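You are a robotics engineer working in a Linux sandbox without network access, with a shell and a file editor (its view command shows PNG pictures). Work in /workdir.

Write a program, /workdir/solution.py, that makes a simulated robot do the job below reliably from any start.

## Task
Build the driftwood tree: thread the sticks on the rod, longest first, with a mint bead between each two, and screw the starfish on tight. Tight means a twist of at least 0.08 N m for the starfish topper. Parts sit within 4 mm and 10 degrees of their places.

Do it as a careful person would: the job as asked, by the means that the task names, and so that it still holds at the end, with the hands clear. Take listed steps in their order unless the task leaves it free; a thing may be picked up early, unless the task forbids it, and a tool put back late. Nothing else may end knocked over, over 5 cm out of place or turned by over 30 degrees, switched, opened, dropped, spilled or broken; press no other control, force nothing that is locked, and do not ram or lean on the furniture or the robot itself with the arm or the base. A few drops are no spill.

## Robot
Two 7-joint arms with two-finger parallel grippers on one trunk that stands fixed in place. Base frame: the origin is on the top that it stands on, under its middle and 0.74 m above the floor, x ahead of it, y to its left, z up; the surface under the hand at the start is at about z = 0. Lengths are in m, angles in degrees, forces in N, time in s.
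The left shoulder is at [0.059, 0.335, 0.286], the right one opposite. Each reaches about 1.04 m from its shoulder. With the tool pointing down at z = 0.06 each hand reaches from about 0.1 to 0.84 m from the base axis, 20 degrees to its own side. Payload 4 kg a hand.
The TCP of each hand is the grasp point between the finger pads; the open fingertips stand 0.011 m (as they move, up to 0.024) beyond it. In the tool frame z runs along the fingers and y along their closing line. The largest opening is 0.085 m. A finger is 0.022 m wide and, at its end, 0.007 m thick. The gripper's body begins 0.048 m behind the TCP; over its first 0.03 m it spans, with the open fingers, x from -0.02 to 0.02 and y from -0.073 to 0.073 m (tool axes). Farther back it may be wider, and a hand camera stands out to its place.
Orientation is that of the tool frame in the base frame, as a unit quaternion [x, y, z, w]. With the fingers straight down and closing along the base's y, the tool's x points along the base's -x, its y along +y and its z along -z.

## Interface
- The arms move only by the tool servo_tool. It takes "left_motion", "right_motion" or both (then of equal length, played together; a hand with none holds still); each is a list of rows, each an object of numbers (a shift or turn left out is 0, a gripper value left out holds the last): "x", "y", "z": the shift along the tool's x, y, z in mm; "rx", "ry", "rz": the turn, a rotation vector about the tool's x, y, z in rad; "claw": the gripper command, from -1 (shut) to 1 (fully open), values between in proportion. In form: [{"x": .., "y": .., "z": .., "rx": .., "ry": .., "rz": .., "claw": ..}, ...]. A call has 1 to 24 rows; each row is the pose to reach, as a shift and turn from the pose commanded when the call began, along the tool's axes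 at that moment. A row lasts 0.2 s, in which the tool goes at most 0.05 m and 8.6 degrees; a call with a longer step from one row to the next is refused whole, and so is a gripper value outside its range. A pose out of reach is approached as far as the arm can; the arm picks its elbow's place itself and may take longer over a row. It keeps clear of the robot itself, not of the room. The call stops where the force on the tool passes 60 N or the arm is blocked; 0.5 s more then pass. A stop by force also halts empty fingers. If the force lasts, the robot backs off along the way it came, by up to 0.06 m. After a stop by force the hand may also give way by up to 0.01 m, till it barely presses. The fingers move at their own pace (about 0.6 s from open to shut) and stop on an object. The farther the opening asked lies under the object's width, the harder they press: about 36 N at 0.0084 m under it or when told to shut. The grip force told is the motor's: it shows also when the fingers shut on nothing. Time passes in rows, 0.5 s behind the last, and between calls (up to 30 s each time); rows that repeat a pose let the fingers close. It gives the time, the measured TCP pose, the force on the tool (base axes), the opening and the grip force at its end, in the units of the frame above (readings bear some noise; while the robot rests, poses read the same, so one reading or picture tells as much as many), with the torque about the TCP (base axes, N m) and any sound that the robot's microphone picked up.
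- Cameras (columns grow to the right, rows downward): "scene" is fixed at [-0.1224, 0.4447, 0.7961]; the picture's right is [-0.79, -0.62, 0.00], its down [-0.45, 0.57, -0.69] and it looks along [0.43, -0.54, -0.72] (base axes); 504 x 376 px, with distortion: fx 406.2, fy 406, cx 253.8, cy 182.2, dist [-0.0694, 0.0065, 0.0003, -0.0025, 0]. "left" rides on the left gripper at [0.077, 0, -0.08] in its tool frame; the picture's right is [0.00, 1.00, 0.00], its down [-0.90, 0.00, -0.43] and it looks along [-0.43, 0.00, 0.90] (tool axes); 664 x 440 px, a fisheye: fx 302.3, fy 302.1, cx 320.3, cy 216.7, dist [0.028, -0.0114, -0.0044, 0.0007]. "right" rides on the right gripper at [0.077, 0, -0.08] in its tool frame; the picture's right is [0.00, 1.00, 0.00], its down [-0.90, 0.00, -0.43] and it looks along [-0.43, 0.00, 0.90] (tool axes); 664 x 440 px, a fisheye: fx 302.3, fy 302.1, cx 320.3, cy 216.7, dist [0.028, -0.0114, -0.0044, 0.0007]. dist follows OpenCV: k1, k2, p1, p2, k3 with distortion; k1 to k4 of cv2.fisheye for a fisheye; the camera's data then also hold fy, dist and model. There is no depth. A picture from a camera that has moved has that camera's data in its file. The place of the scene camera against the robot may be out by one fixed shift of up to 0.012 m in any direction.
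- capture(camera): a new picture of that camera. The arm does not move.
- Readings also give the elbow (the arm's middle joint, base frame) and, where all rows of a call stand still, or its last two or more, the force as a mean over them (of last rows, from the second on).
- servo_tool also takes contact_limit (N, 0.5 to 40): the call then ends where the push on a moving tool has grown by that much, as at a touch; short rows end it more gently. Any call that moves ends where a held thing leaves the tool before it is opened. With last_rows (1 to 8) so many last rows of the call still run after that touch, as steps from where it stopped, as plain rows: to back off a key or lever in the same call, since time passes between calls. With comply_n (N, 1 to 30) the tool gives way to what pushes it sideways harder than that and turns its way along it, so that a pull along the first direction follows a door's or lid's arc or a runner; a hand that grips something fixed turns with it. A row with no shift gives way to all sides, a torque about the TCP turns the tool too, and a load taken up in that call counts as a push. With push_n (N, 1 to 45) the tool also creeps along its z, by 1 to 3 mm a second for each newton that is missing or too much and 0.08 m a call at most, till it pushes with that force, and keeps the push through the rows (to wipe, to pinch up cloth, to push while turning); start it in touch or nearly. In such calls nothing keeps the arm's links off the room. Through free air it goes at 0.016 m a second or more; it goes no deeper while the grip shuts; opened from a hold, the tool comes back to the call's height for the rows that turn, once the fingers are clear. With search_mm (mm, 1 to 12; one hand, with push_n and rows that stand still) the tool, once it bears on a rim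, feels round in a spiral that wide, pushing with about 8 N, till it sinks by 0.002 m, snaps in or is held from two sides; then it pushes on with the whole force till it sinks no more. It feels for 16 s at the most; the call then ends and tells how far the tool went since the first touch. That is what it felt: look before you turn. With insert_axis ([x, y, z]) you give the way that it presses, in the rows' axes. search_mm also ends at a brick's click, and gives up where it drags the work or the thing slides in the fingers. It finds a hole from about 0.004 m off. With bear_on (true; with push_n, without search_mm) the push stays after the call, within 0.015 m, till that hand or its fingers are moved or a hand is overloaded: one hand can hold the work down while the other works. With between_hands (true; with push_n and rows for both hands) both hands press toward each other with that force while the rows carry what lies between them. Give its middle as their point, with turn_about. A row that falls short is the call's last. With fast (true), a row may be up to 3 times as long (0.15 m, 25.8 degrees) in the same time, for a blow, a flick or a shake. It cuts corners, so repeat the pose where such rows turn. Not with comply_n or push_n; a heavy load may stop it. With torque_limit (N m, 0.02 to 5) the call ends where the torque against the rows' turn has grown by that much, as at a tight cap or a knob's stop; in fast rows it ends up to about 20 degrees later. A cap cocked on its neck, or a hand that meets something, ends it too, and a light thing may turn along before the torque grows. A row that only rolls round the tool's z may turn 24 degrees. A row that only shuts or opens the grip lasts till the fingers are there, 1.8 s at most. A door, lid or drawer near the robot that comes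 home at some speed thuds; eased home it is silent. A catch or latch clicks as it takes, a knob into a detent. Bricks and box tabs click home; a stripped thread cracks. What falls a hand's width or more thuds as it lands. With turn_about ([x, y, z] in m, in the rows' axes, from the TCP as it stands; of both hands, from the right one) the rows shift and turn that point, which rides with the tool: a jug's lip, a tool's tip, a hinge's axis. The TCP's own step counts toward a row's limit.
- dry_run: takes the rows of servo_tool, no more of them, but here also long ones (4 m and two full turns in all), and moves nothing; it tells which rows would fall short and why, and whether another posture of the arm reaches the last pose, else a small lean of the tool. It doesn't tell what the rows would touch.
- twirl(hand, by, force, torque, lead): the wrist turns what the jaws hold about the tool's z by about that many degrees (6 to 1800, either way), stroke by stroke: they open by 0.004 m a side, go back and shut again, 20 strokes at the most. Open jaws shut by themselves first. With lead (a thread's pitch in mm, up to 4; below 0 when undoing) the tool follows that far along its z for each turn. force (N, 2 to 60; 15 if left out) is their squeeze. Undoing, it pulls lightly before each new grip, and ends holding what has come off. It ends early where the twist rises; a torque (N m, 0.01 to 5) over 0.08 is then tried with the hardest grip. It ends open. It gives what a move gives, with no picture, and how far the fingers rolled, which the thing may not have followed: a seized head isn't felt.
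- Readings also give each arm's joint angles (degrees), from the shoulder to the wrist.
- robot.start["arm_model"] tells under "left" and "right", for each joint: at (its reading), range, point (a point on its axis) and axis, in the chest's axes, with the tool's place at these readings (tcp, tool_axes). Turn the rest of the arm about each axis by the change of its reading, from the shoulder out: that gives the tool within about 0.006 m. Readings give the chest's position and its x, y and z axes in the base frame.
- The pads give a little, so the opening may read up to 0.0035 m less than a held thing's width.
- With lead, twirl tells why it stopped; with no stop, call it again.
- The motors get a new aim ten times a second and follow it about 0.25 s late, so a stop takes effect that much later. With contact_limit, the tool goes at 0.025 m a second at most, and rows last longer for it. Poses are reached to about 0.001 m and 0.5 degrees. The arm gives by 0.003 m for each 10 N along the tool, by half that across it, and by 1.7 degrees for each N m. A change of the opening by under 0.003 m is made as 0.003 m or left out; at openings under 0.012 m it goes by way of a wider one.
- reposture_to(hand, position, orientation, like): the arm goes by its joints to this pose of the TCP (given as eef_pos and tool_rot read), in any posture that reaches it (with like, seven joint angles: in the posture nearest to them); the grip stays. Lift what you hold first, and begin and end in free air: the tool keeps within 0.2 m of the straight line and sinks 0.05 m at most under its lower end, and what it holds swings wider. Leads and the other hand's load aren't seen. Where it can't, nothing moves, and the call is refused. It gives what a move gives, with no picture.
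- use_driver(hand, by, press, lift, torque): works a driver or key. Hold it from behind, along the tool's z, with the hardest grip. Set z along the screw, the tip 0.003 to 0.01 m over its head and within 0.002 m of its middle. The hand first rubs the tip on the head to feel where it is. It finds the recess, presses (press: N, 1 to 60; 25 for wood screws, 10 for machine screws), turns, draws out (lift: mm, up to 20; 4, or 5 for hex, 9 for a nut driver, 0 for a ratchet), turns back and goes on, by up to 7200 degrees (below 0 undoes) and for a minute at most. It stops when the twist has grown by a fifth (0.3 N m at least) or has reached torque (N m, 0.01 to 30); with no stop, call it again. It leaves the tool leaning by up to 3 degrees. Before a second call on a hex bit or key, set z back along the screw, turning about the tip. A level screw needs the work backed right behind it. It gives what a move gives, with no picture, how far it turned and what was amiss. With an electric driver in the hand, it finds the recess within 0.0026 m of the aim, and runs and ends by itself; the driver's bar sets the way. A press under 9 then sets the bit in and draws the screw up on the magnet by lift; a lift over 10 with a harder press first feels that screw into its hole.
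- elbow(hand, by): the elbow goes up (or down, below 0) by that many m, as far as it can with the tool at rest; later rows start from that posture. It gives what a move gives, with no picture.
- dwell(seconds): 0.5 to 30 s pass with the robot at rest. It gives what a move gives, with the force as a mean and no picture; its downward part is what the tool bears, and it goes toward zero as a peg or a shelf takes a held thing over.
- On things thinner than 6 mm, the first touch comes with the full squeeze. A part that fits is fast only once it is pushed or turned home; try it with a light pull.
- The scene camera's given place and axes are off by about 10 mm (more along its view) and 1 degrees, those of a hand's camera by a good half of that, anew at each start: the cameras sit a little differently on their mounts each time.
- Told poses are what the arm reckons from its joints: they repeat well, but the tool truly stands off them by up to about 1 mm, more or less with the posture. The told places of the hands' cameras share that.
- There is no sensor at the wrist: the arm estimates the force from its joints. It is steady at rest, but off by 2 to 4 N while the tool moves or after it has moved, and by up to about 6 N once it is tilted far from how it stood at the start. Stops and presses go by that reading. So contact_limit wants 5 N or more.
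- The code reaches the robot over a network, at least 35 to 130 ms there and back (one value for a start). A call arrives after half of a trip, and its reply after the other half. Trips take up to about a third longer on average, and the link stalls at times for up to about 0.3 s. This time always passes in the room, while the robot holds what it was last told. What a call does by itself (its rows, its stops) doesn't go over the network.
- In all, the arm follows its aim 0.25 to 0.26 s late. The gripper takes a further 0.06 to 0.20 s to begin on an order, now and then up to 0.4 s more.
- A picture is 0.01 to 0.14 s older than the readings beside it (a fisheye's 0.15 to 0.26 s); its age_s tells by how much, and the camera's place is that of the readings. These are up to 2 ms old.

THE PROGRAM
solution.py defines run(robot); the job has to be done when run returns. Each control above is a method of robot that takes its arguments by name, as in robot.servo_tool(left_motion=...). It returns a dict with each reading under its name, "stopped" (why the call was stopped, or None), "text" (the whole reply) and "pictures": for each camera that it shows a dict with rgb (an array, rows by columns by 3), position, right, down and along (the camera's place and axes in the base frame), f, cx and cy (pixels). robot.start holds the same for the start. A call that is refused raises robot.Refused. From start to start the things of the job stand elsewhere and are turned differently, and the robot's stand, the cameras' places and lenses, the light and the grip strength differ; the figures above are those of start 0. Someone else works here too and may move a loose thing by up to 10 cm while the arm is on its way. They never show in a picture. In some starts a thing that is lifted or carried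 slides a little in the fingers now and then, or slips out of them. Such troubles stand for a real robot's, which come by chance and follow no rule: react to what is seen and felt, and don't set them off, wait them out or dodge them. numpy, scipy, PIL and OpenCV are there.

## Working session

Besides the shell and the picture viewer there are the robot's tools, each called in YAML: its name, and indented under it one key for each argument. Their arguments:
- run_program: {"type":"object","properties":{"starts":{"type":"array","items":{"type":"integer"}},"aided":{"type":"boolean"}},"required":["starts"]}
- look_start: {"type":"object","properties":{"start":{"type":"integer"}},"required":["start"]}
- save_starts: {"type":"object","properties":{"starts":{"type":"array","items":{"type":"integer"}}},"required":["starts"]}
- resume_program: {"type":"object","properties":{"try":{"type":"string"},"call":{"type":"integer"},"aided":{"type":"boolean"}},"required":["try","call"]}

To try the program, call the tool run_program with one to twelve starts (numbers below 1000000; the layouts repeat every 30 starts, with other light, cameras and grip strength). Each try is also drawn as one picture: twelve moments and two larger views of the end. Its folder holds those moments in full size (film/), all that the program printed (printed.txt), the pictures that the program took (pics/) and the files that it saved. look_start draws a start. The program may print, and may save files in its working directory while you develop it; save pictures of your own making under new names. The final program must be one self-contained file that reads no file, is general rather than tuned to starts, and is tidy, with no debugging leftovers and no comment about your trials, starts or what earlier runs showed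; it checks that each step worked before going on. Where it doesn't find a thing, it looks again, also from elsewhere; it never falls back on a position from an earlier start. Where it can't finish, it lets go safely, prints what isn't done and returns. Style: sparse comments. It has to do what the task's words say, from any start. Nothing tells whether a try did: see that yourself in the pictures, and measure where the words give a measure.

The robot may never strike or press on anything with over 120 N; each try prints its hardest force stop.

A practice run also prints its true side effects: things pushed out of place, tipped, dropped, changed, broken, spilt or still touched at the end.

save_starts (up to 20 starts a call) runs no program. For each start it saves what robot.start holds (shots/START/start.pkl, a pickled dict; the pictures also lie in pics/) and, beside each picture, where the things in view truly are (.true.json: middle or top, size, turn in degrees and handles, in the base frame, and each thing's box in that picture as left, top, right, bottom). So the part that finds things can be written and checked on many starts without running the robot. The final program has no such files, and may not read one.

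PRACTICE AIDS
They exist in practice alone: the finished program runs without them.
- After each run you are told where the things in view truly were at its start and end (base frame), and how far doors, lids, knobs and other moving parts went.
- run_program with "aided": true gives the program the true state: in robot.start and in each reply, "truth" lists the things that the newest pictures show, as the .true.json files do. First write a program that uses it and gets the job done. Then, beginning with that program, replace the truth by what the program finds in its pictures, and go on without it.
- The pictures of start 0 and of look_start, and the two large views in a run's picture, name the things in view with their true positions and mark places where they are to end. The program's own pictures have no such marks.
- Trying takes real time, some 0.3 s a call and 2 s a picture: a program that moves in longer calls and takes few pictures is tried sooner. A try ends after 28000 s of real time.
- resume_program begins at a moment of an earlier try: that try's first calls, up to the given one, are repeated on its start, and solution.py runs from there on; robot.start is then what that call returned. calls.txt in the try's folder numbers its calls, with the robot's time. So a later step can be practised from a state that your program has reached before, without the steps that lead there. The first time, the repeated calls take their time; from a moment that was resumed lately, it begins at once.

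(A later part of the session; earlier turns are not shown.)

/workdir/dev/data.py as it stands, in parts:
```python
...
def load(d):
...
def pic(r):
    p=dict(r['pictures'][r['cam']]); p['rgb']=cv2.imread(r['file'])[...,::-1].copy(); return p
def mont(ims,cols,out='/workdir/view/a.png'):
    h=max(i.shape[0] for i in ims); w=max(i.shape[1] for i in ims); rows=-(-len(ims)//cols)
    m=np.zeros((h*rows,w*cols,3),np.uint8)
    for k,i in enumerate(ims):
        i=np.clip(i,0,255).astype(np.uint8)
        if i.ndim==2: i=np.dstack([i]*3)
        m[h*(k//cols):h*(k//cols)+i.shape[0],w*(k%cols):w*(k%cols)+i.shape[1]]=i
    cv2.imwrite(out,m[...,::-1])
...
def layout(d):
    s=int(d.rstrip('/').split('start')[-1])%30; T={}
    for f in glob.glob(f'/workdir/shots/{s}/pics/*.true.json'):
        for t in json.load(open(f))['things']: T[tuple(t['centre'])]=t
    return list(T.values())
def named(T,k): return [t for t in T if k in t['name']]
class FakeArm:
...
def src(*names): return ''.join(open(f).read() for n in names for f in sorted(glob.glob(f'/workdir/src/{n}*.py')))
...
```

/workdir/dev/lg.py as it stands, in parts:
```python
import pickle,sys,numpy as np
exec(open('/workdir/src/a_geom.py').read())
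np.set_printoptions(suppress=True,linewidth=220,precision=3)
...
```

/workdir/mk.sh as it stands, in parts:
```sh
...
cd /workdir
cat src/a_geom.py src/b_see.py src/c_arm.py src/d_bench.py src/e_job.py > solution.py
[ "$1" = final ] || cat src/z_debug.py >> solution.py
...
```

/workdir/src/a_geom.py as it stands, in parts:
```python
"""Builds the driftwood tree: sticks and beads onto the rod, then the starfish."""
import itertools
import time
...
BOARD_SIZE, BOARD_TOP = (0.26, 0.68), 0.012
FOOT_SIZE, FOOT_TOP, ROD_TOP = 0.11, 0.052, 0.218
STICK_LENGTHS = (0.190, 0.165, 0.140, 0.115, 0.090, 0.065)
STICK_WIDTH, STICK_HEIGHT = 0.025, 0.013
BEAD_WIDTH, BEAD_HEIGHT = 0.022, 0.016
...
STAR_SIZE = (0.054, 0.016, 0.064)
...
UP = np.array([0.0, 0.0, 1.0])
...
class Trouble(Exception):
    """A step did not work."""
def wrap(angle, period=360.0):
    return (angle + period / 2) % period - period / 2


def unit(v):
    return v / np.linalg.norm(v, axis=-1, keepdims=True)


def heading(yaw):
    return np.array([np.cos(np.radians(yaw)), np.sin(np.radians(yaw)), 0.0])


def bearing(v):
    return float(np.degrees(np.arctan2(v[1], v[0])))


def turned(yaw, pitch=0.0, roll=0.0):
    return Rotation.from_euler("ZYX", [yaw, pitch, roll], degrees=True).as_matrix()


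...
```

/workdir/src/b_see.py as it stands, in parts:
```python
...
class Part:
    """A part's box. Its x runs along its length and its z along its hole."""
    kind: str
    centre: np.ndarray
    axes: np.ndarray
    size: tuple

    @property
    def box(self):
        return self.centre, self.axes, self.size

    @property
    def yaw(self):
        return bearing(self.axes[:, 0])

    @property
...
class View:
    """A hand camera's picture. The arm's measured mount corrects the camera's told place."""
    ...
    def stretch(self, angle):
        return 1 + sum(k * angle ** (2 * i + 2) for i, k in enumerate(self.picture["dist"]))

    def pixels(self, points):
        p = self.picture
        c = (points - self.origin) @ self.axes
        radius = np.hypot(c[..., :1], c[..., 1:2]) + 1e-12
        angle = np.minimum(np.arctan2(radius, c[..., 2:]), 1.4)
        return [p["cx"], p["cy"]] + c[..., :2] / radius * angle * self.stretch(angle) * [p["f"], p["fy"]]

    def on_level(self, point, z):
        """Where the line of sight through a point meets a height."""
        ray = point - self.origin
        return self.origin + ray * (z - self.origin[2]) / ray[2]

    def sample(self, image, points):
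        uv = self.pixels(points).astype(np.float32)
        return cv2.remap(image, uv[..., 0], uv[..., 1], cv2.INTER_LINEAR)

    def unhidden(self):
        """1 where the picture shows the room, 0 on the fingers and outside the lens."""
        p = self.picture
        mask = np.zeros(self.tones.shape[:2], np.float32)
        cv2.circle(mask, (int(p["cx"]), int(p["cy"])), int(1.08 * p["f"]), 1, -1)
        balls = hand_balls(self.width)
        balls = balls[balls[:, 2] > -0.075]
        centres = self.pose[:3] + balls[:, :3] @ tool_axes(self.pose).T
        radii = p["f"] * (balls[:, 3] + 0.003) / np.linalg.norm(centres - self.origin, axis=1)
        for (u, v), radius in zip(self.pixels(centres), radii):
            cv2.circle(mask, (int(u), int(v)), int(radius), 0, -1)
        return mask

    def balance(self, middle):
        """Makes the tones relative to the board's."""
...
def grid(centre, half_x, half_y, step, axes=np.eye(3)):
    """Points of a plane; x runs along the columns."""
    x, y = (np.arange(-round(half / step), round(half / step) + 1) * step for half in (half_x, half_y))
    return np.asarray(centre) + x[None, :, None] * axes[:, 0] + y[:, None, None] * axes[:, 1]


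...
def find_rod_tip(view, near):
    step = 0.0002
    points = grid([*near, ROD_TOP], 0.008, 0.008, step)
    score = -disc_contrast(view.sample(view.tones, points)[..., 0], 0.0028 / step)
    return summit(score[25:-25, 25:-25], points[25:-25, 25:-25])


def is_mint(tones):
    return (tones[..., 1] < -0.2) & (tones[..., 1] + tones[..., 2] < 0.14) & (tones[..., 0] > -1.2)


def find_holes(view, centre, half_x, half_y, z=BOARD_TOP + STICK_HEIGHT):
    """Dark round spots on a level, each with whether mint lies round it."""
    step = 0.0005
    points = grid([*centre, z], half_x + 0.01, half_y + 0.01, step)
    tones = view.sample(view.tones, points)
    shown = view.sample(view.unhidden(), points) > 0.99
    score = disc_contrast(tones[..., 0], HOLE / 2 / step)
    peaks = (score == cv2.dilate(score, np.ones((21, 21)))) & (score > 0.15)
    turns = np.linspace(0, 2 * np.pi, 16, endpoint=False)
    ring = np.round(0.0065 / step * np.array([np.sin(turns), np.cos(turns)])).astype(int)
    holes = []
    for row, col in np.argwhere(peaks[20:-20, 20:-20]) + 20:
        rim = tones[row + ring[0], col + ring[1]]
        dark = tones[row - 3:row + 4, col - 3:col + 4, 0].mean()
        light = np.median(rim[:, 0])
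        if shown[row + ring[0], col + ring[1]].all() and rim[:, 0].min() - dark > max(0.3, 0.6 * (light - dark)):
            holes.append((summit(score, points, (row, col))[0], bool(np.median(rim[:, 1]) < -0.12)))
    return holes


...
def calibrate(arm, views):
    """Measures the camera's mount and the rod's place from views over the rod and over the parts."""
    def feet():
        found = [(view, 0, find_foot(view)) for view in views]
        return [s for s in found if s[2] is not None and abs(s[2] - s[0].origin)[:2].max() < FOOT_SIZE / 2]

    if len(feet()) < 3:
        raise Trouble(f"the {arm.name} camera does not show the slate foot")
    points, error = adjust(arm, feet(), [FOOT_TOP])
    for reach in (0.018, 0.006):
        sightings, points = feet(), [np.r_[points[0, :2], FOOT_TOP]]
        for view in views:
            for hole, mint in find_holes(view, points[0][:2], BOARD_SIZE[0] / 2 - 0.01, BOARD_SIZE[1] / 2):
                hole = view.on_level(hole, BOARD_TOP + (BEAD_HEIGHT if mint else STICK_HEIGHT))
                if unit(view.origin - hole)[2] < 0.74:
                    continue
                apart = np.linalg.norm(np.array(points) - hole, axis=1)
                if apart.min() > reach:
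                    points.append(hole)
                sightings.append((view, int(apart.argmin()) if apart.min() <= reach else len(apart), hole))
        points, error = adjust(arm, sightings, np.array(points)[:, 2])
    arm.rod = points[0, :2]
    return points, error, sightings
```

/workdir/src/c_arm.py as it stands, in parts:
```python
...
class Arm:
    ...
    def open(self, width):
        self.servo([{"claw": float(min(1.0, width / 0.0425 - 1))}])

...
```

View /workdir/view/a.png

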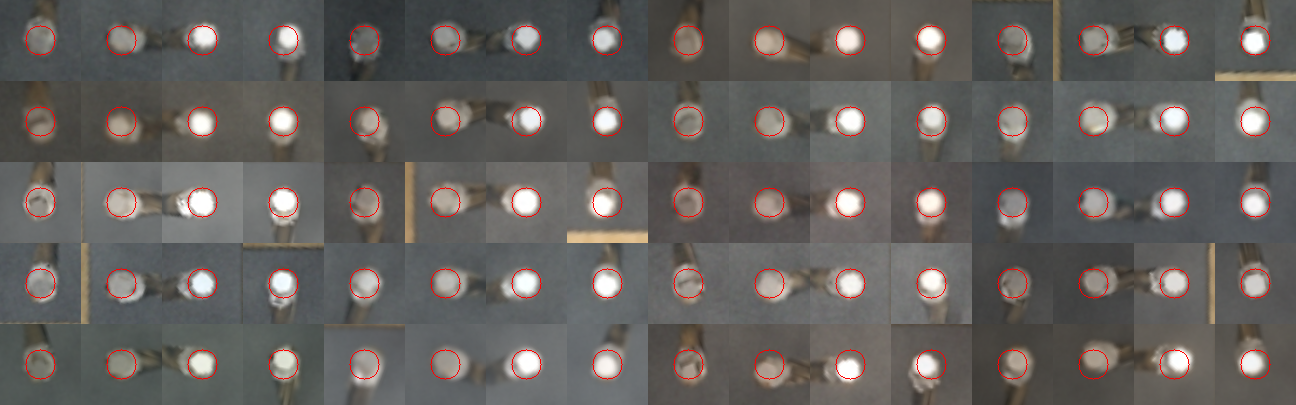

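```bash
cd /workdir; cat > dev/t4.py <<'EOF'
import sys; sys.path.insert(0,'dev')
from data import *; exec(src('a','b'))
M=pickle.load(open('dev/mounts.pkl','rb')); S={}; ims=[]
for d in sorted(glob.glob('runs/016*')):
    C=load(d); T=layout(d); b=np.array(named(T,'board')[0]['centre'][:2])
    for h in ('left','right'):
        arm=FakeArm(h); arm.mount,arm.rod=M[d,h]; off=np.r_[arm.rod-b,0]
        for i,c in enumerate([c for c in C if c['cam']==h]):
            v=View(pic(c),arm).balance(b); U=v.unhidden()
            def add(k,P):
                P=np.array(P).reshape(1,-1,3)+off; ok=v.sample(U,P)[0]>0.99
                if ok.all(): S.setdefault(k,[]).append(np.median(v.sample(v.tones,P)[0],0))
            S.setdefault('boardabs',[]).append(arm.board_tone)
            for t in named(T,'stick'): add('stick',grid([*t['centre'][:2],0.025],t['size'][0]*0.4,0.005,0.002,turned(t['yaw'])))
            for t in named(T,'bead'): add('bead',[np.r_[t['centre'][:2],0.027]+0.007*heading(a) for a in range(0,360,30)])
            t=named(T,'starfish')[0]; add('star',grid(np.array(t['centre'])+[0,0,0.004],0.003,0.003,0.001))
            add('table',grid([b[0]-0.145,b[1]+0.1,0],0.005,0.03,0.002)); add('slate',grid([*b,0.052],0.04,0.04,0.004))
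            t=named(T,'leaflet')[0]; add('leaf',grid([t['centre'][0]-0.07,t['centre'][1],0.05],0.005,0.1,0.002))
            if (d[-2:],h,i) in (('44','left',0),('48','left',0),('32','left',0),('41','right',0),('53','right',2)):
                G=grid([b[0]+0.03,b[1]+(0.15 if h=='left' or i==2 else -0.15),0.025],0.2,0.2,0.0015); t=v.sample(v.tones,G)
                ims.append([v.sample(v.picture['rgb'],G)*(0.5+0.5*v.sample(U,G))[...,None],128+t[...,1]*300,128+t[...,2]*300,64+(t[...,1]+t[...,2])*600])
for k,x in S.items(): x=np.array(x); x=np.c_[x,x[:,1]+x[:,2]]; print(k,len(x),*np.percentile(x,(1,10,50,90,99),axis=0).T)
mont([i[k] for k in range(4) for i in ims],5)
EOF
python3 dev/t4.py
```

```text
boardabs 100 [4.95 5.07 5.19 5.3  5.38] [0.1  0.1  0.14 0.19 0.22] [-0.37 -0.35 -0.3  -0.26 -0.25] [-0.23 -0.19 -0.16 -0.13 -0.09]
stick 382 [-0.35 -0.27 -0.03  0.06  0.13] [-0.08 -0.07 -0.04 -0.01  0.01] [0.08 0.09 0.13 0.16 0.17] [0.07 0.08 0.09 0.1  0.11]
bead 353 [-0.13 -0.07  0.02  0.1   0.16] [-0.44 -0.43 -0.41 -0.37 -0.3 ] [0.13 0.14 0.15 0.17 0.18] [-0.29 -0.27 -0.25 -0.22 -0.12]
star 86 [-0.53 -0.44 -0.29 -0.12  0.09] [0.08 0.3  0.38 0.42 0.44] [-0.3  -0.24 -0.18 -0.13 -0.02] [0.05 0.16 0.18 0.2  0.22]
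table 81 [-0.58 -0.5  -0.31 -0.18 -0.13] [0.06 0.07 0.1  0.13 0.15] [-0.1  -0.08 -0.04  0.01  0.03] [0.04 0.04 0.06 0.08 0.11]
slate 98 [-0.68 -0.64 -0.57 -0.5  -0.46] [-0.18 -0.17 -0.16 -0.14 -0.13] [0.27 0.28 0.29 0.3  0.31] [0.12 0.12 0.13 0.14 0.15]
leaf 35 [0.07 0.14 0.21 0.26 0.29] [-0.14 -0.12 -0.1  -0.09 -0.08] [0.19 0.2  0.21 0.23 0.26] [0.09 0.1  0.11 0.12 0.14]
```

View /workdir/view/a.png

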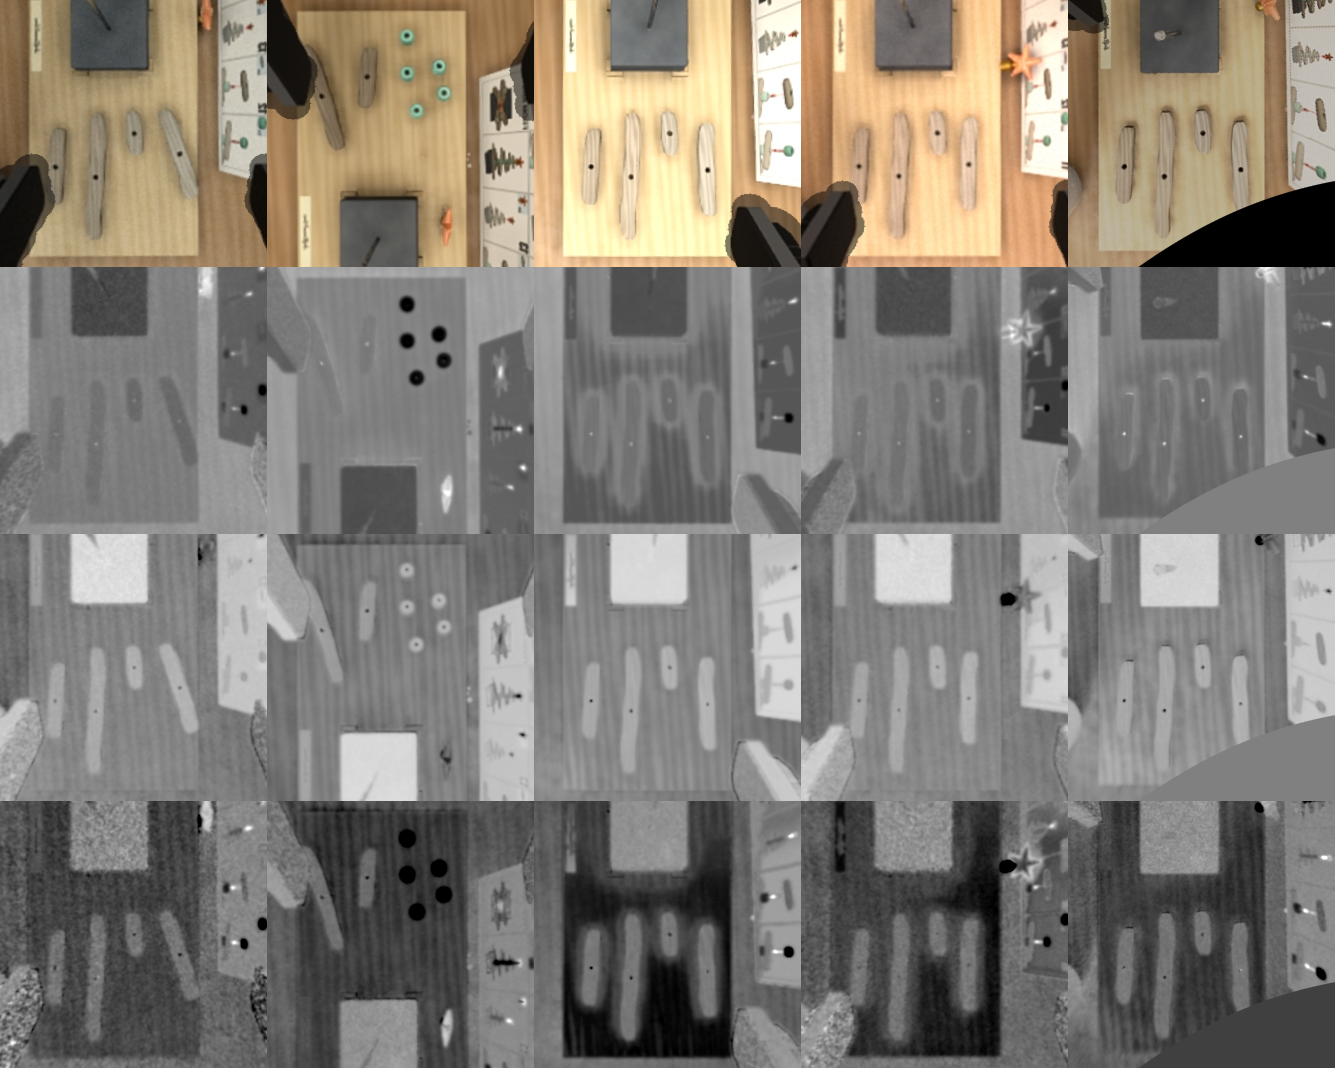

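```bash
cd /workdir; python3 - <<'EOF'
s=open('src/b_see.py').read()
s=s.replace('''    arm.rod = points[0, :2]
    return points, error, sightings
''','''    tips = [find_rod_tip(view, points[0, :2]) for view, index, _ in sightings if index == 0]
    tips = [tip[:2] for tip, sureness in tips if sureness > 0.05]
    if error > 1 or not tips:
        raise Trouble(f"the {arm.name} camera's views of the rod do not agree")
    arm.rod = np.mean(tips + [points[0, :2]], 0)
''')
s=s.replace('''    return (tones[..., 1] < -0.2) & (tones[..., 1] + tones[..., 2] < 0.14) & (tones[..., 0] > -1.2)
''','''    return (1.5 * tones[..., 1] + tones[..., 2] < -0.22) & (tones[..., 2] > 0.03) & (tones[..., 0] > -1.3)


def is_orange(tones):
    return (tones[..., 1] > 0.23) & (tones[..., 1] + tones[..., 2] > 0) & (tones[..., 0] > -1.3)


def is_brass(tones):
    return (tones[..., 2] < -0.3) & (tones[..., 1] + tones[..., 2] < -0.15) & (tones[..., 0] > -1.5)
''')
s+='''def fit_stick(view, hole, length=None):
    """The stick that lies round a hole, or None. Driftwood is bluer than the board and the table."""
    step = 0.002
    blue, unhidden = np.minimum(view.tones[..., 2], 0.2), view.unhidden()

    def ridge(yaw, half):
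        points = grid(hole, half, 0.022, step, turned(yaw))
        points[..., 2] -= 0.002
        strip = np.where(view.sample(unhidden, points) > 0.99, view.sample(blue, points), np.nan)
        return strip[6:17].mean(0), strip[:4].mean(0), strip[-4:].mean(0)

    def strength(yaw, half):
        middle, left, right = ridge(yaw, half)
        return np.nansum([middle - left, middle - right]) / (2 * len(middle))

    yaw = max(range(0, 180, 4), key=lambda a: strength(a, 0.045))
    if strength(yaw, 0.026) < 0.035:
        return None
    for _ in range(2):
        middle, left, right = ridge(yaw, 0.1)
        rise = middle - np.fmin(left, right)
        rise = np.fmin(rise, rise[::-1])[len(rise) // 2:]
        gain = np.nancumsum(rise - np.nanmedian(rise[3:13]) / 2)
        found = length or max(STICK_LENGTHS, key=lambda size: gain[round(size / 2 / step)])
        yaw = max(yaw + np.arange(-8, 8.1, 0.5), key=lambda a: strength(a, found / 2))
    return Part("stick", hole - UP * STICK_HEIGHT / 2, turned(yaw), (found, STICK_WIDTH, STICK_HEIGHT))


def flat_parts(view, middle, centre, half_x, half_y, length=None):
    """The sticks and beads in an area that lie with their holes up."""
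    parts = []
    for hole, mint in find_holes(view, centre, half_x, half_y):
        ground = ground_under(hole, middle)
        if mint:
            centre = view.on_level(hole, ground + BEAD_HEIGHT) - UP * BEAD_HEIGHT / 2
            parts.append(Part("bead", centre, np.eye(3), (BEAD_WIDTH, BEAD_WIDTH, BEAD_HEIGHT)))
        else:
            parts.append(fit_stick(view, view.on_level(hole, ground + STICK_HEIGHT), length))
    return [part for part in parts if part]


def ground_under(point, middle):
    off = abs(point[:2] - middle)
    if off.max() < FOOT_SIZE / 2:
        return FOOT_TOP
    return BOARD_TOP if (off < np.array(BOARD_SIZE) / 2).all() else 0.0


def find_leaflet(views, middle):
    """The box of the leaflet, from its white lower edge on the table behind the board."""
    points = grid([middle[0] + 0.175, middle[1], 0], 0.04, 0.36, 0.001)[::5]
    edge = []
    for view in views:
        white = view.sample(view.tones, points)[..., 2] > 0.1
        shown = view.sample(view.unhidden(), points).min(1) > 0.99
        first = np.cumsum(0.5 - white, axis=1).argmax(1)
        edge += [points[row, first[row]] for row in np.flatnonzero(shown & (first < white.shape[1] - 10))]
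    if len(edge) < 40:
        raise Trouble("the leaflet is not in view")
    x, y = np.array(edge)[:, :2].T
    lines = itertools.product(np.arange(-0.1, 0.1, 0.004), np.arange(x.min(), x.max(), 0.001))
    on = max((abs(x - x0 - slope * (y - middle[1])) < 0.002 for slope, x0 in lines), key=np.sum)
    line = np.polyfit(y[on], x[on], 1)
    low, high = np.percentile(y[on], (0.5, 99.5))
    axes = turned(-np.degrees(np.arctan(line[0])), LEAFLET_LEAN)
    foot = np.array([np.polyval(line, (low + high) / 2), (low + high) / 2, 0])
    return foot + axes @ [0.02, 0, 0.15], axes, (0.04, high - low + 0.03, 0.3)


def star_balls():
    """Balls that fill the starfish round its middle; the last ones are its brass socket."""
    arms = [(s * np.sin(a), 0, 3.6 + s * np.cos(a), min(7.0, 1.5 + 0.26 * (27 - s)))
            for a in np.radians(range(0, 360, 72)) for s in (3, 7, 11, 14, 17, 19.5, 22, 24, 25.5, 27)]
    socket = [(*(4.3 * heading(a)[:2]), z, 3) for a in range(0, 360, 45) for z in (-29, -25.5, -22, -18.5, -15)]
    return np.array(arms + socket) / 1000, len(socket)


def star_sight(view, near):
    """Rays along the starfish's outline and through its brass, or None where it doesn't show."""
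    unhidden = view.unhidden() > 0
    brass = is_brass(view.tones)
    mask = cv2.morphologyEx((is_orange(view.tones) | brass).astype(np.uint8), cv2.MORPH_CLOSE, np.ones((3, 3)))
    radius = view.picture["f"] * 0.045 / np.linalg.norm(near - view.origin)
    window = cv2.circle(np.zeros_like(mask), view.pixels(near).astype(int).tolist(), int(radius), 1, -1)
    outlines = cv2.findContours(mask & window, cv2.RETR_EXTERNAL, cv2.CHAIN_APPROX_NONE)[0]
    outline = max(outlines, key=cv2.contourArea, default=None)
    if outline is None or cv2.contourArea(outline) < 0.1 * radius ** 2:
        return None
    outline = outline[:, 0][unhidden[outline[:, 0, 1], outline[:, 0, 0]]]
    inside = np.argwhere(brass & unhidden & (window > 0))[:, ::-1]
    if len(outline) < 30:
        return None
    return view.origin, view.rays(outline[::1 + len(outline) // 70]), view.rays(inside[::1 + len(inside) // 12])


def fit_star(sights, placing, guesses):
    """The best starfish for the sights, and its mean miss. placing maps numbers to a centre and axes."""
    balls, socket = star_balls()

    def misses(x):
        centre, axes = placing(x)
        out = []
        for origin, outline, brass in sights:
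            to = centre + balls[:, :3] @ axes.T - origin
            gaps = np.sqrt(abs((to ** 2).sum(1) - (np.r_[outline, brass] @ to.T) ** 2)) - balls[:, 3]
            out += [gaps[:len(outline)].min(1), gaps[len(outline):, -socket:].min(1).clip(0)]
        return 1000 * np.concatenate(out)

    fits = [least_squares(misses, guess, loss="soft_l1", f_scale=0.7, max_nfev=30) for guess in guesses]
    best = min(fits, key=lambda fit: fit.cost)
    return Part("starfish", *placing(best.x), STAR_SIZE), float(abs(best.fun).mean() / 1000)


def standing_star(sights, near, ground):
    return fit_star(sights, lambda x: (np.array([x[0] / 1000, x[1] / 1000, ground + STAR_SIZE[2] / 2]), turned(x[2])),
                    [[1000 * near[0], 1000 * near[1], yaw] for yaw in range(0, 180, 45)])


def find_star(views, middle, leaflet):
    """The starfish, however it stands or lies, from two or more views."""
    points = np.concatenate([grid([middle[0] + 0.01, middle[1], z], 0.22, 0.44, 0.005) for z in np.arange(0.008, 0.1, 0.008)])
    shown = sum(view.sample(view.unhidden(), points) for view in views)
    orange = sum(view.sample(is_orange(view.tones) * view.unhidden(), points) for view in views)
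    before_leaflet = (points - leaflet[0]) @ leaflet[1][:, 0] < -0.022
    solid = points[(orange > 0.7 * shown) & (shown > 1.5) & before_leaflet]
    if len(solid) < 8:
        return None
    together = np.linalg.norm(solid[:, None] - solid, axis=2) < 0.025
    near = solid[together[together.sum(1).argmax()]].mean(0)
    sights = [sight for sight in (star_sight(view, near) for view in views) if sight][:5]
    if not sights:
        return None
    standing, miss = standing_star(sights, near, ground_under(near, middle))
    tipped, other_miss = fit_star(sights, lambda x: (x[:3] / 1000, turned(*x[3:])),
                                  [[*(1000 * near), yaw, 0, 65] for yaw in range(0, 360, 45)])
    print("star miss", miss, other_miss, len(sights))
    return standing if miss < 1.3 * other_miss or tipped.axes[2, 2] > 0.97 else tipped


'''
s=s.replace('''    def on_level(self''','''    def rays(self, pixels):
        p = self.picture
        flat = (pixels - np.array([p["cx"], p["cy"]])) / [p["f"], p["fy"]]
        angle = radius = np.linalg.norm(flat, axis=-1, keepdims=True) + 1e-12
        for _ in range(6):
            angle = radius / self.stretch(angle)
        return np.concatenate([np.sin(angle) * flat / radius, np.cos(angle)], -1) @ self.axes.T

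    def on_level(self''')
open('src/b_see.py','w').write(s)
s=open('src/a_geom.py').read()
s=s.replace("FAN = (","LEAFLET_LEAN = 27\nFAN = (")
open('src/a_geom.py','w').write(s)
EOF
cat > dev/t5.py <<'EOF'
import sys; sys.path.insert(0,'dev')
from data import *; exec(src('a','b'))
M=pickle.load(open('dev/mounts.pkl','rb')); ims=[]
def drawstar(v,st,half=0.045):
    ax=np.linalg.svd((st.centre-v.origin)[None])[2][::-1].T
    G=grid(st.centre,half,half,0.0005,ax); im=v.sample(v.picture['rgb'],G); B=star_balls()[0]
    to=st.centre+B[:,:3]@st.axes.T-v.origin; r=unit(G-v.origin)
    m=((np.sqrt(abs((to**2).sum(1)-(r@to.T)**2))-B[:,3]).min(-1)<0).astype(np.uint8)
    return cv2.drawContours(im,cv2.findContours(m,0,1)[0],-1,(0,0,255),1)
if __name__=='__main__':
  for d in sorted(glob.glob('runs/016*')):
    C=load(d); T=layout(d); b=np.array(named(T,'board')[0]['centre'][:2]); A={}
    for h in ('left','right'): A[h]=FakeArm(h); A[h].mount,A[h].rod=M[d,h]
    V=[View(pic(c),A[c['cam']]).balance(b) for c in C]; E=[]; bad=[]; t0=time.time()
    for i,v in enumerate(V):
        for p in flat_parts(v,b,b-[0.03,0],0.17,0.4):
            t=min(named(T,p.kind),key=lambda t:np.linalg.norm(t['centre']-p.centre))
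            if np.linalg.norm(t['centre']-p.centre)>0.005 or abs(t['size'][0]-p.size[0])>0.005: bad.append((i,p.kind,np.round((p.centre[:2]-b)*1000).tolist(),p.size[0],t['size'][0]))
            elif p.kind=='stick': E.append(wrap(p.yaw-t['yaw'],180))
    t1=time.time(); lf=find_leaflet(V,b); t=named(T,'leaflet')[0]; f=lf[0]-lf[1]@[0.02,0,0.15]
    st=find_star(V,b,lf); ts=named(T,'starfish')[0]
    print(d[-2:],len(E),np.round([min(E),max(E)],1),bad,'leaf',np.round((f-t['centre'])[:2]*1000),round(bearing(lf[1][:,0])-t['yaw']-90,1),round(lf[2][1],3),'star',np.round((st.centre-ts['centre'])*1000,1),round(wrap(st.yaw-ts['yaw'],180),1),round(np.degrees(np.arccos(st.axes[2,2]))),round(t1-t0,1),round(time.time()-t1,1))
    ims+=[drawstar(V[i],st) for i in (0,1,7)]
  mont(ims,6)
EOF
python3 dev/t5.py
```

```text
star miss 0.0018098134555283507 0.0025436003306397526 5
32 40 [-9.5  6.5] [(3, 'stick', [-25.0, 216.0], 0.165, 0.19), (5, 'stick', [-24.0, 216.0], 0.165, 0.19), (6, 'stick', [-27.0, 217.0], 0.165, 0.19), (8, 'stick', [-26.0, 216.0], 0.165, 0.19), (9, 'stick', [-27.0, 216.0], 0.165, 0.19)] leaf [-97.  -0.] -0.6 0.45 star [ 0.4 -3.   0. ] -1.0 0 3.3 0.7
star miss 0.0012710901008058451 0.0013323088456351092 5
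39 41 [-5.5  3.5] [(3, 'stick', [-25.0, 214.0], 0.165, 0.19), (5, 'stick', [-85.0, 199.0], 0.09, 0.115), (5, 'stick', [-25.0, 214.0], 0.165, 0.19), (6, 'stick', [-24.0, 214.0], 0.165, 0.19), (8, 'stick', [-23.0, 214.0], 0.165, 0.19), (9, 'stick', [-23.0, 214.0], 0.165, 0.19)] leaf [-94.  -1.] 0.7 0.455 star [ 0.4 -0.6  0. ] 3.1 0 3.5 0.7
star miss 0.0017426158104598165 0.0020109281255047875 5
41 42 [-3.   4.5] [(3, 'stick', [-24.0, 216.0], 0.165, 0.19), (5, 'stick', [-24.0, 216.0], 0.165, 0.19), (6, 'stick', [-24.0, 213.0], 0.165, 0.19), (8, 'stick', [-23.0, 213.0], 0.165, 0.19), (9, 'stick', [-24.0, 214.0], 0.165, 0.19)] leaf [-94.  -1.] 0.2 0.455 star [ 0.1 -1.6  0. ] -8.6 0 3.5 0.7
star miss 0.0021582587571075005 0.0022018361814936434 5
42 42 [-3.5  6.5] [(3, 'stick', [-25.0, 216.0], 0.165, 0.19), (5, 'stick', [-25.0, 216.0], 0.165, 0.19), (6, 'stick', [-27.0, 216.0], 0.165, 0.19), (7, 'stick', [88.0, 206.0], 0.115, 0.14), (8, 'stick', [-26.0, 217.0], 0.165, 0.19), (9, 'stick', [-26.0, 216.0], 0.165, 0.19)] leaf [-96.   4.] -0.4 0.451 star [-0.5  0.3  0. ] -1.7 0 3.7 0.7
star miss 0.0018484354796335645 0.0025245288470532503 5
44 37 [-3.  9.] [(3, 'stick', [-24.0, 216.0], 0.165, 0.19), (5, 'stick', [-84.0, 202.0], 0.09, 0.115), (5, 'stick', [-24.0, 217.0], 0.165, 0.19), (6, 'stick', [-25.0, 215.0], 0.165, 0.19), (7, 'stick', [90.0, 205.0], 0.115, 0.14), (8, 'stick', [-24.0, 216.0], 0.165, 0.19), (9, 'stick', [-79.0, -215.0], 0.14, 0.165), (9, 'stick', [-24.0, 215.0], 0.165, 0.19)] leaf [-94.   1.] 0.3 0.455 star [  5.4  -4.9 -12. ] 4.2 0 3.5 0.7
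star miss 0.0037291678239191003 0.0018420746219733638 5
48 41 [-4.5  5.5] [(0, 'stick', [-23.0, 214.0], 0.165, 0.19), (3, 'stick', [81.0, 195.0], 0.115, 0.14), (3, 'stick', [-24.0, 213.0], 0.165, 0.19), (5, 'stick', [81.0, 195.0], 0.115, 0.14), (5, 'stick', [-83.0, 198.0], 0.09, 0.115), (5, 'stick', [-23.0, 213.0], 0.165, 0.19), (8, 'stick', [-23.0, 214.0], 0.165, 0.19), (9, 'stick', [-23.0, 214.0], 0.165, 0.19)] leaf [-95.   0.] 0.0 0.45 star [-3.  -3.7 -0.7] 10.2 89 3.6 0.7
star miss 0.0018956224854211894 0.0018686296854498134 5
49 41 [-11.    5.5] [(3, 'stick', [-25.0, 215.0], 0.165, 0.19), (5, 'stick', [-25.0, 215.0], 0.165, 0.19), (6, 'stick', [-24.0, 215.0], 0.165, 0.19), (8, 'stick', [-24.0, 215.0], 0.165, 0.19), (9, 'stick', [-24.0, 215.0], 0.165, 0.19)] leaf [-95.   1.] 0.4 0.45 star [0.3 0.1 0. ] 28.4 0 3.5 0.7
star miss 0.0018108087731687685 0.002232197085905517 5
53 38 [-4.   4.5] [(0, 'stick', [-27.0, 215.0], 0.165, 0.19), (3, 'stick', [-86.0, 200.0], 0.09, 0.115), (3, 'stick', [-26.0, 215.0], 0.165, 0.19), (4, 'stick', [-86.0, 199.0], 0.09, 0.115), (5, 'stick', [-85.0, 200.0], 0.09, 0.115), (5, 'stick', [-26.0, 215.0], 0.165, 0.19), (6, 'stick', [-26.0, 215.0], 0.14, 0.19), (9, 'stick', [-86.0, 200.0], 0.09, 0.115), (9, 'stick', [-27.0, 215.0], 0.165, 0.19)] leaf [-97.   0.] 0.1 0.45 star [0.  0.2 0. ] -8.9 0 3.7 0.8
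star miss 0.0015094653643479509 0.0019207495180194659 5
57 43 [-12.5   5. ] [(0, 'stick', [1.0, -109.0], 0.115, 0.09), (3, 'stick', [-28.0, 216.0], 0.165, 0.19), (5, 'stick', [-27.0, 215.0], 0.165, 0.19), (6, 'stick', [-26.0, 215.0], 0.165, 0.19), (8, 'stick', [-26.0, 215.0], 0.165, 0.19), (9, 'stick', [-26.0, 215.0], 0.165, 0.19)] leaf [-96.  -5.] 0.5 0.451 star [-1.  -1.8  0. ] 8.2 0 3.6 0.7
star miss 0.0018850246247721439 0.0018564672061416245 5
59 41 [-3.   5.5] [(5, 'stick', [-24.0, 218.0], 0.165, 0.19), (6, 'stick', [-24.0, 215.0], 0.165, 0.19), (8, 'stick', [-24.0, 215.0], 0.165, 0.19), (9, 'stick', [-24.0, 215.0], 0.165, 0.19)] leaf [-93.  -0.] 0.4 0.45 star [  5.7  -4.1 -12. ] 3.3 0 3.5 0.7
```

View /workdir/view/a.png

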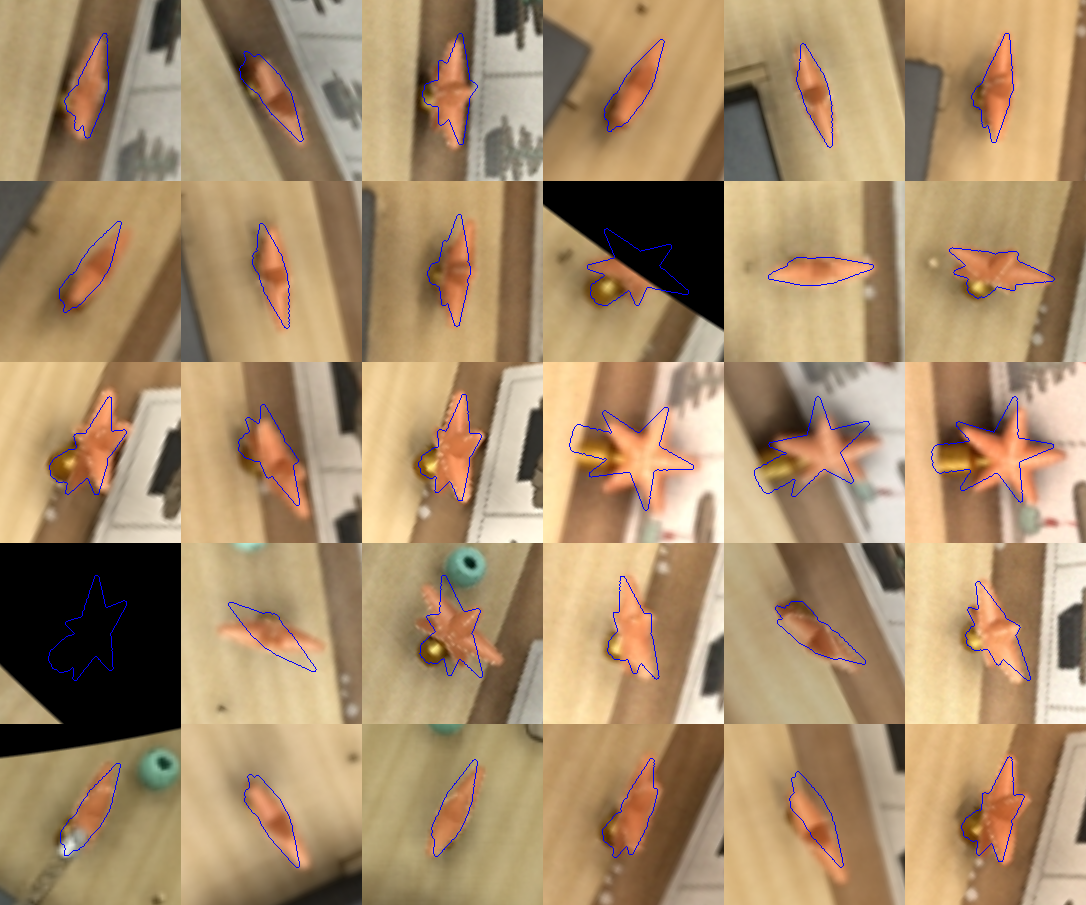

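```bash
cd /workdir; python3 - <<'EOF'
s=open('src/b_see.py').read()
def rep(a,b,new):
    global s
    s=s[:s.index(a)]+new+(s[s.index(b):] if b else '')
rep("def fit_stick","def flat_parts",'''def fit_stick(view, centre, length=None):
    """The stick that lies round a point, or None. Driftwood is bluer than the board and the table."""
    step = 0.002
    blue = np.where(view.unhidden > 0, np.minimum(view.tones[..., 2], 0.2), np.float32("nan"))

    def ridge(yaw, half):
        strip = view.sample(blue, grid(centre, half, 0.024, step, turned(yaw)), np.nan)
        middle = strip[9:16].mean(0)
        return strip, middle - strip[:3].mean(0), middle - strip[-3:].mean(0)

    def strength(yaw, half):
        _, left, right = ridge(yaw, half)
        return np.nansum(np.fmin(left, right)) / len(left)

    yaw = max(range(0, 180, 4), key=lambda a: strength(a, 0.05))
    height = strength(yaw, 0.026)
    if height < 0.04:
        return None
    along, across = np.arange(-55, 56) * step, np.arange(-10, 11) * step
    for _ in range(3):
        strip, left, right = ridge(yaw, along[-1])
        rise = np.fmax(left, right) - height / 2
        ends = []
        for run in (rise[55:], rise[55::-1]):
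            end = np.nancumsum(run).argmax()
            if end < 52 and np.isfinite(run[end:end + 3]).all():
                ends.append((end + 0.5) * step)
        whole = len(ends) == 2 and np.ptp(ends) < 0.014
        measured = length or (sum(ends) if whole else 2 * min(ends, default=0.06))
        weight = np.clip((strip[2:-2] - strip[9:16].mean(0)) / height + 0.75, 0, 0.5)
        used = (abs(along) < measured / 2 - 0.005) & (abs(along) > 0.008) & (weight.sum(0) > 1)
        if used.sum() > 8:
            line = np.polyfit(np.r_[along[used], 0], np.r_[across @ weight[:, used] / weight[:, used].sum(0), 0], 1)
            yaw += np.degrees(np.arctan(line[0]))
    size = min(STICK_LENGTHS, key=lambda size: abs(size - measured))
    part = Part("stick", centre, turned(yaw), (size, STICK_WIDTH, STICK_HEIGHT), sure=whole)
    part.measured = measured
    return part


''')
s=s.replace("fit_stick(view, view.on_level(hole, ground + STICK_HEIGHT), length)","fit_stick(view, view.on_level(hole, ground + STICK_HEIGHT) - UP * STICK_HEIGHT / 2, length)")
s=s.replace("    size: tuple\n","    size: tuple\n    sure: bool = True\n")
s=s.replace('''    def sample(self, image, points):''','''    def sample(self, image, points, outside=0.0):''').replace("cv2.INTER_LINEAR)","cv2.INTER_LINEAR, borderValue=outside)")
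s=s.replace("    def unhidden(self):","    @functools.cached_property\n    def unhidden(self):").replace(".unhidden()",".unhidden")
rep("def is_orange","def find_holes",'''def ramp(value, low, high):
    return np.clip((value - low) / (high - low), 0, 1)


def orangeness(tones):
    return ramp(tones[..., 1], 0.13, 0.3) * ramp(tones[..., 0], -1.6, -1.3)


def brassiness(tones):
    return ramp(tones[..., 1] + tones[..., 2], -0.08, -0.3) * ramp(tones[..., 2], -0.1, -0.25)


''')
rep("def star_sight","def standing_star",'''def star_sight(view, near):
    """Rays round a point, each with how orange and how brassy the picture is there."""
    points = grid(near, 0.042, 0.042, 0.001, np.linalg.svd([near - view.origin])[2][::-1].T)
    tones = view.sample(view.tones, points)
    shown = view.sample(view.unhidden, points) > 0.99
    brass = brassiness(tones) * shown
    return view.origin, unit(points - view.origin), np.maximum(orangeness(tones) * shown, brass), brass, shown


def fit_star(sights, placing, guesses):
    """The starfish whose outline fits the sights best, and the share of it that doesn't fit.

    placing maps a list of numbers to a centre and axes.
    """
    balls, socket = star_balls()

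    def gaps(x, origin, rays):
        centre, axes = placing(x)
        to = centre + balls[:, :3] @ axes.T - origin
        return np.sqrt(abs((to ** 2).sum(1) - (rays @ to.T) ** 2)) - balls[:, 3]

    def misses(x, samples, soft):
        out = []
        for origin, rays, star, brass in samples:
            gap = gaps(x, origin, rays)
            out += [0.5 - 0.5 * np.tanh(gap.min(1) / soft) - star,
                    brass * (0.5 + 0.5 * np.tanh(gap[:, -socket:].min(1) / soft))]
        return np.concatenate(out)

    rough = [(origin, rays[::3, ::3][shown[::3, ::3]], *(cv2.blur(m, (5, 5))[::3, ::3][shown[::3, ::3]] for m in masks))
             for origin, rays, *masks, shown in sights]
    fits = [least_squares(misses, guess, args=(rough, 0.0025), method="lm", ftol=1e-3) for guess in guesses]
    x = min(fits, key=lambda fit: fit.cost).x
    fine = []
    for origin, rays, star, brass, shown in sights:
        used = shown & ((gaps(x, origin, rays).min(-1) < 0.004) | (star > 0.5))
        fine.append((origin, rays[used], star[used], brass[used]))
    best = least_squares(misses, x, args=(fine, 0.0009), method="lm", ftol=1e-4)
    return Part("starfish", *placing(best.x), STAR_SIZE), 2 * best.cost / max(1, sum(s[2].sum() for s in fine))


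''')
rep("    sights = [sight for sight","    standing, miss",'''    sights = sorted((star_sight(view, near) for view in views), key=lambda sight: -sight[2].sum() * sight[4].mean())[:6]
''')
s=s.replace("is_orange(view.tones)","orangeness(view.tones)")
s=s.replace('''    standing, miss = standing_star(sights, near, ground_under(near, middle))
''','''    grounds = {ground_under(near + [dx, dy, 0], middle) for dx in (-0.012, 0.012) for dy in (-0.012, 0.012)}
    standing, miss = min((standing_star(sights, near, ground) for ground in grounds), key=lambda fit: fit[1])
''').replace('print("star miss", miss, other_miss, len(sights))','print("star miss", round(miss,2), round(other_miss,2),end=" ")')
open('src/b_see.py','w').write(s)
s=open('src/a_geom.py').read()
open('src/a_geom.py','w').write(s.replace("import itertools","import functools\nimport itertools"))
s=open('dev/t5.py').read()
s=s.replace("p.size[0],t['size'][0]))","round(getattr(p,'measured',0),3),t['size'][0],p.sure))").replace("elif p.kind=='stick': E.append(wrap(p.yaw-t['yaw'],180))","elif p.kind=='stick' and p.sure: E.append((wrap(p.yaw-t['yaw'],180),(p.measured-t['size'][0])*1000))").replace("np.round([min(E),max(E)],1)","np.round(np.r_[np.min(E,0),np.max(E,0)],1)")
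open('dev/t5.py','w').write(s)
EOF
python3 dev/t5.py
```

```text
star miss 0.15 0.14 32 36 [-2.2 -3.   1.6  6. ] [] leaf [-97.  -0.] -0.6 0.45 star [-1.2 -0.5  0. ] 0.3 0 2.9 5.4
star miss 0.08 0.07 39 37 [-1.6 -2.   1.8  3. ] [] leaf [-94.  -1.] 0.7 0.455 star [ 0.5 -0.9  0. ] 0.7 0 2.7 5.1
star miss 0.09 0.08 41 31 [-1.6 -4.   1.7  3. ] [] leaf [-94.  -1.] 0.2 0.455 star [ 1.  -0.5  0. ] 0.0 0 2.7 4.1
star miss 0.13 0.12 42 37 [-1.6 -4.   2.4  3. ] [] leaf [-96.   4.] -0.4 0.451 star [-1.2  0.7  0. ] -1.8 0 2.6 5.5
star miss 0.11 0.09 44 38 [-1.5 -8.   2.3  2. ] [] leaf [-94.   1.] 0.3 0.455 star [1.4 0.1 0. ] 0.8 0 2.6 4.5
star miss 0.52 0.28 48 37 [-1.5 -6.   3.4  4. ] [] leaf [-95.   0.] 0.0 0.45 star [-0.2 -2.3 -1. ] -7.8 55 2.6 5.5
star miss 0.12 0.16 49 38 [-1.7 -3.   1.7  5. ] [] leaf [-95.   1.] 0.4 0.45 star [ 0.3 -0.   0. ] -0.4 0 2.7 4.8
star miss 0.3 0.26 53 36 [ -1.3 -10.    3.1   2. ] [] leaf [-97.   0.] 0.1 0.45 star [-1.3 -0.3  0. ] 1.3 0 2.8 8.6
star miss 0.06 0.05 57 38 [-1.6 -3.   2.   3. ] [(8, 'stick', [-22.0, -234.0], np.float64(0.07), 0.09, False)] leaf [-96.  -5.] 0.5 0.451 star [-1.4  0.2  0. ] 0.9 0 2.9 4.6
star miss 0.13 0.1 59 36 [-1.4 -4.   2.   4. ] [] leaf [-93.  -0.] 0.4 0.45 star [2.5 0.4 0. ] 0.1 0 2.7 5.2
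```

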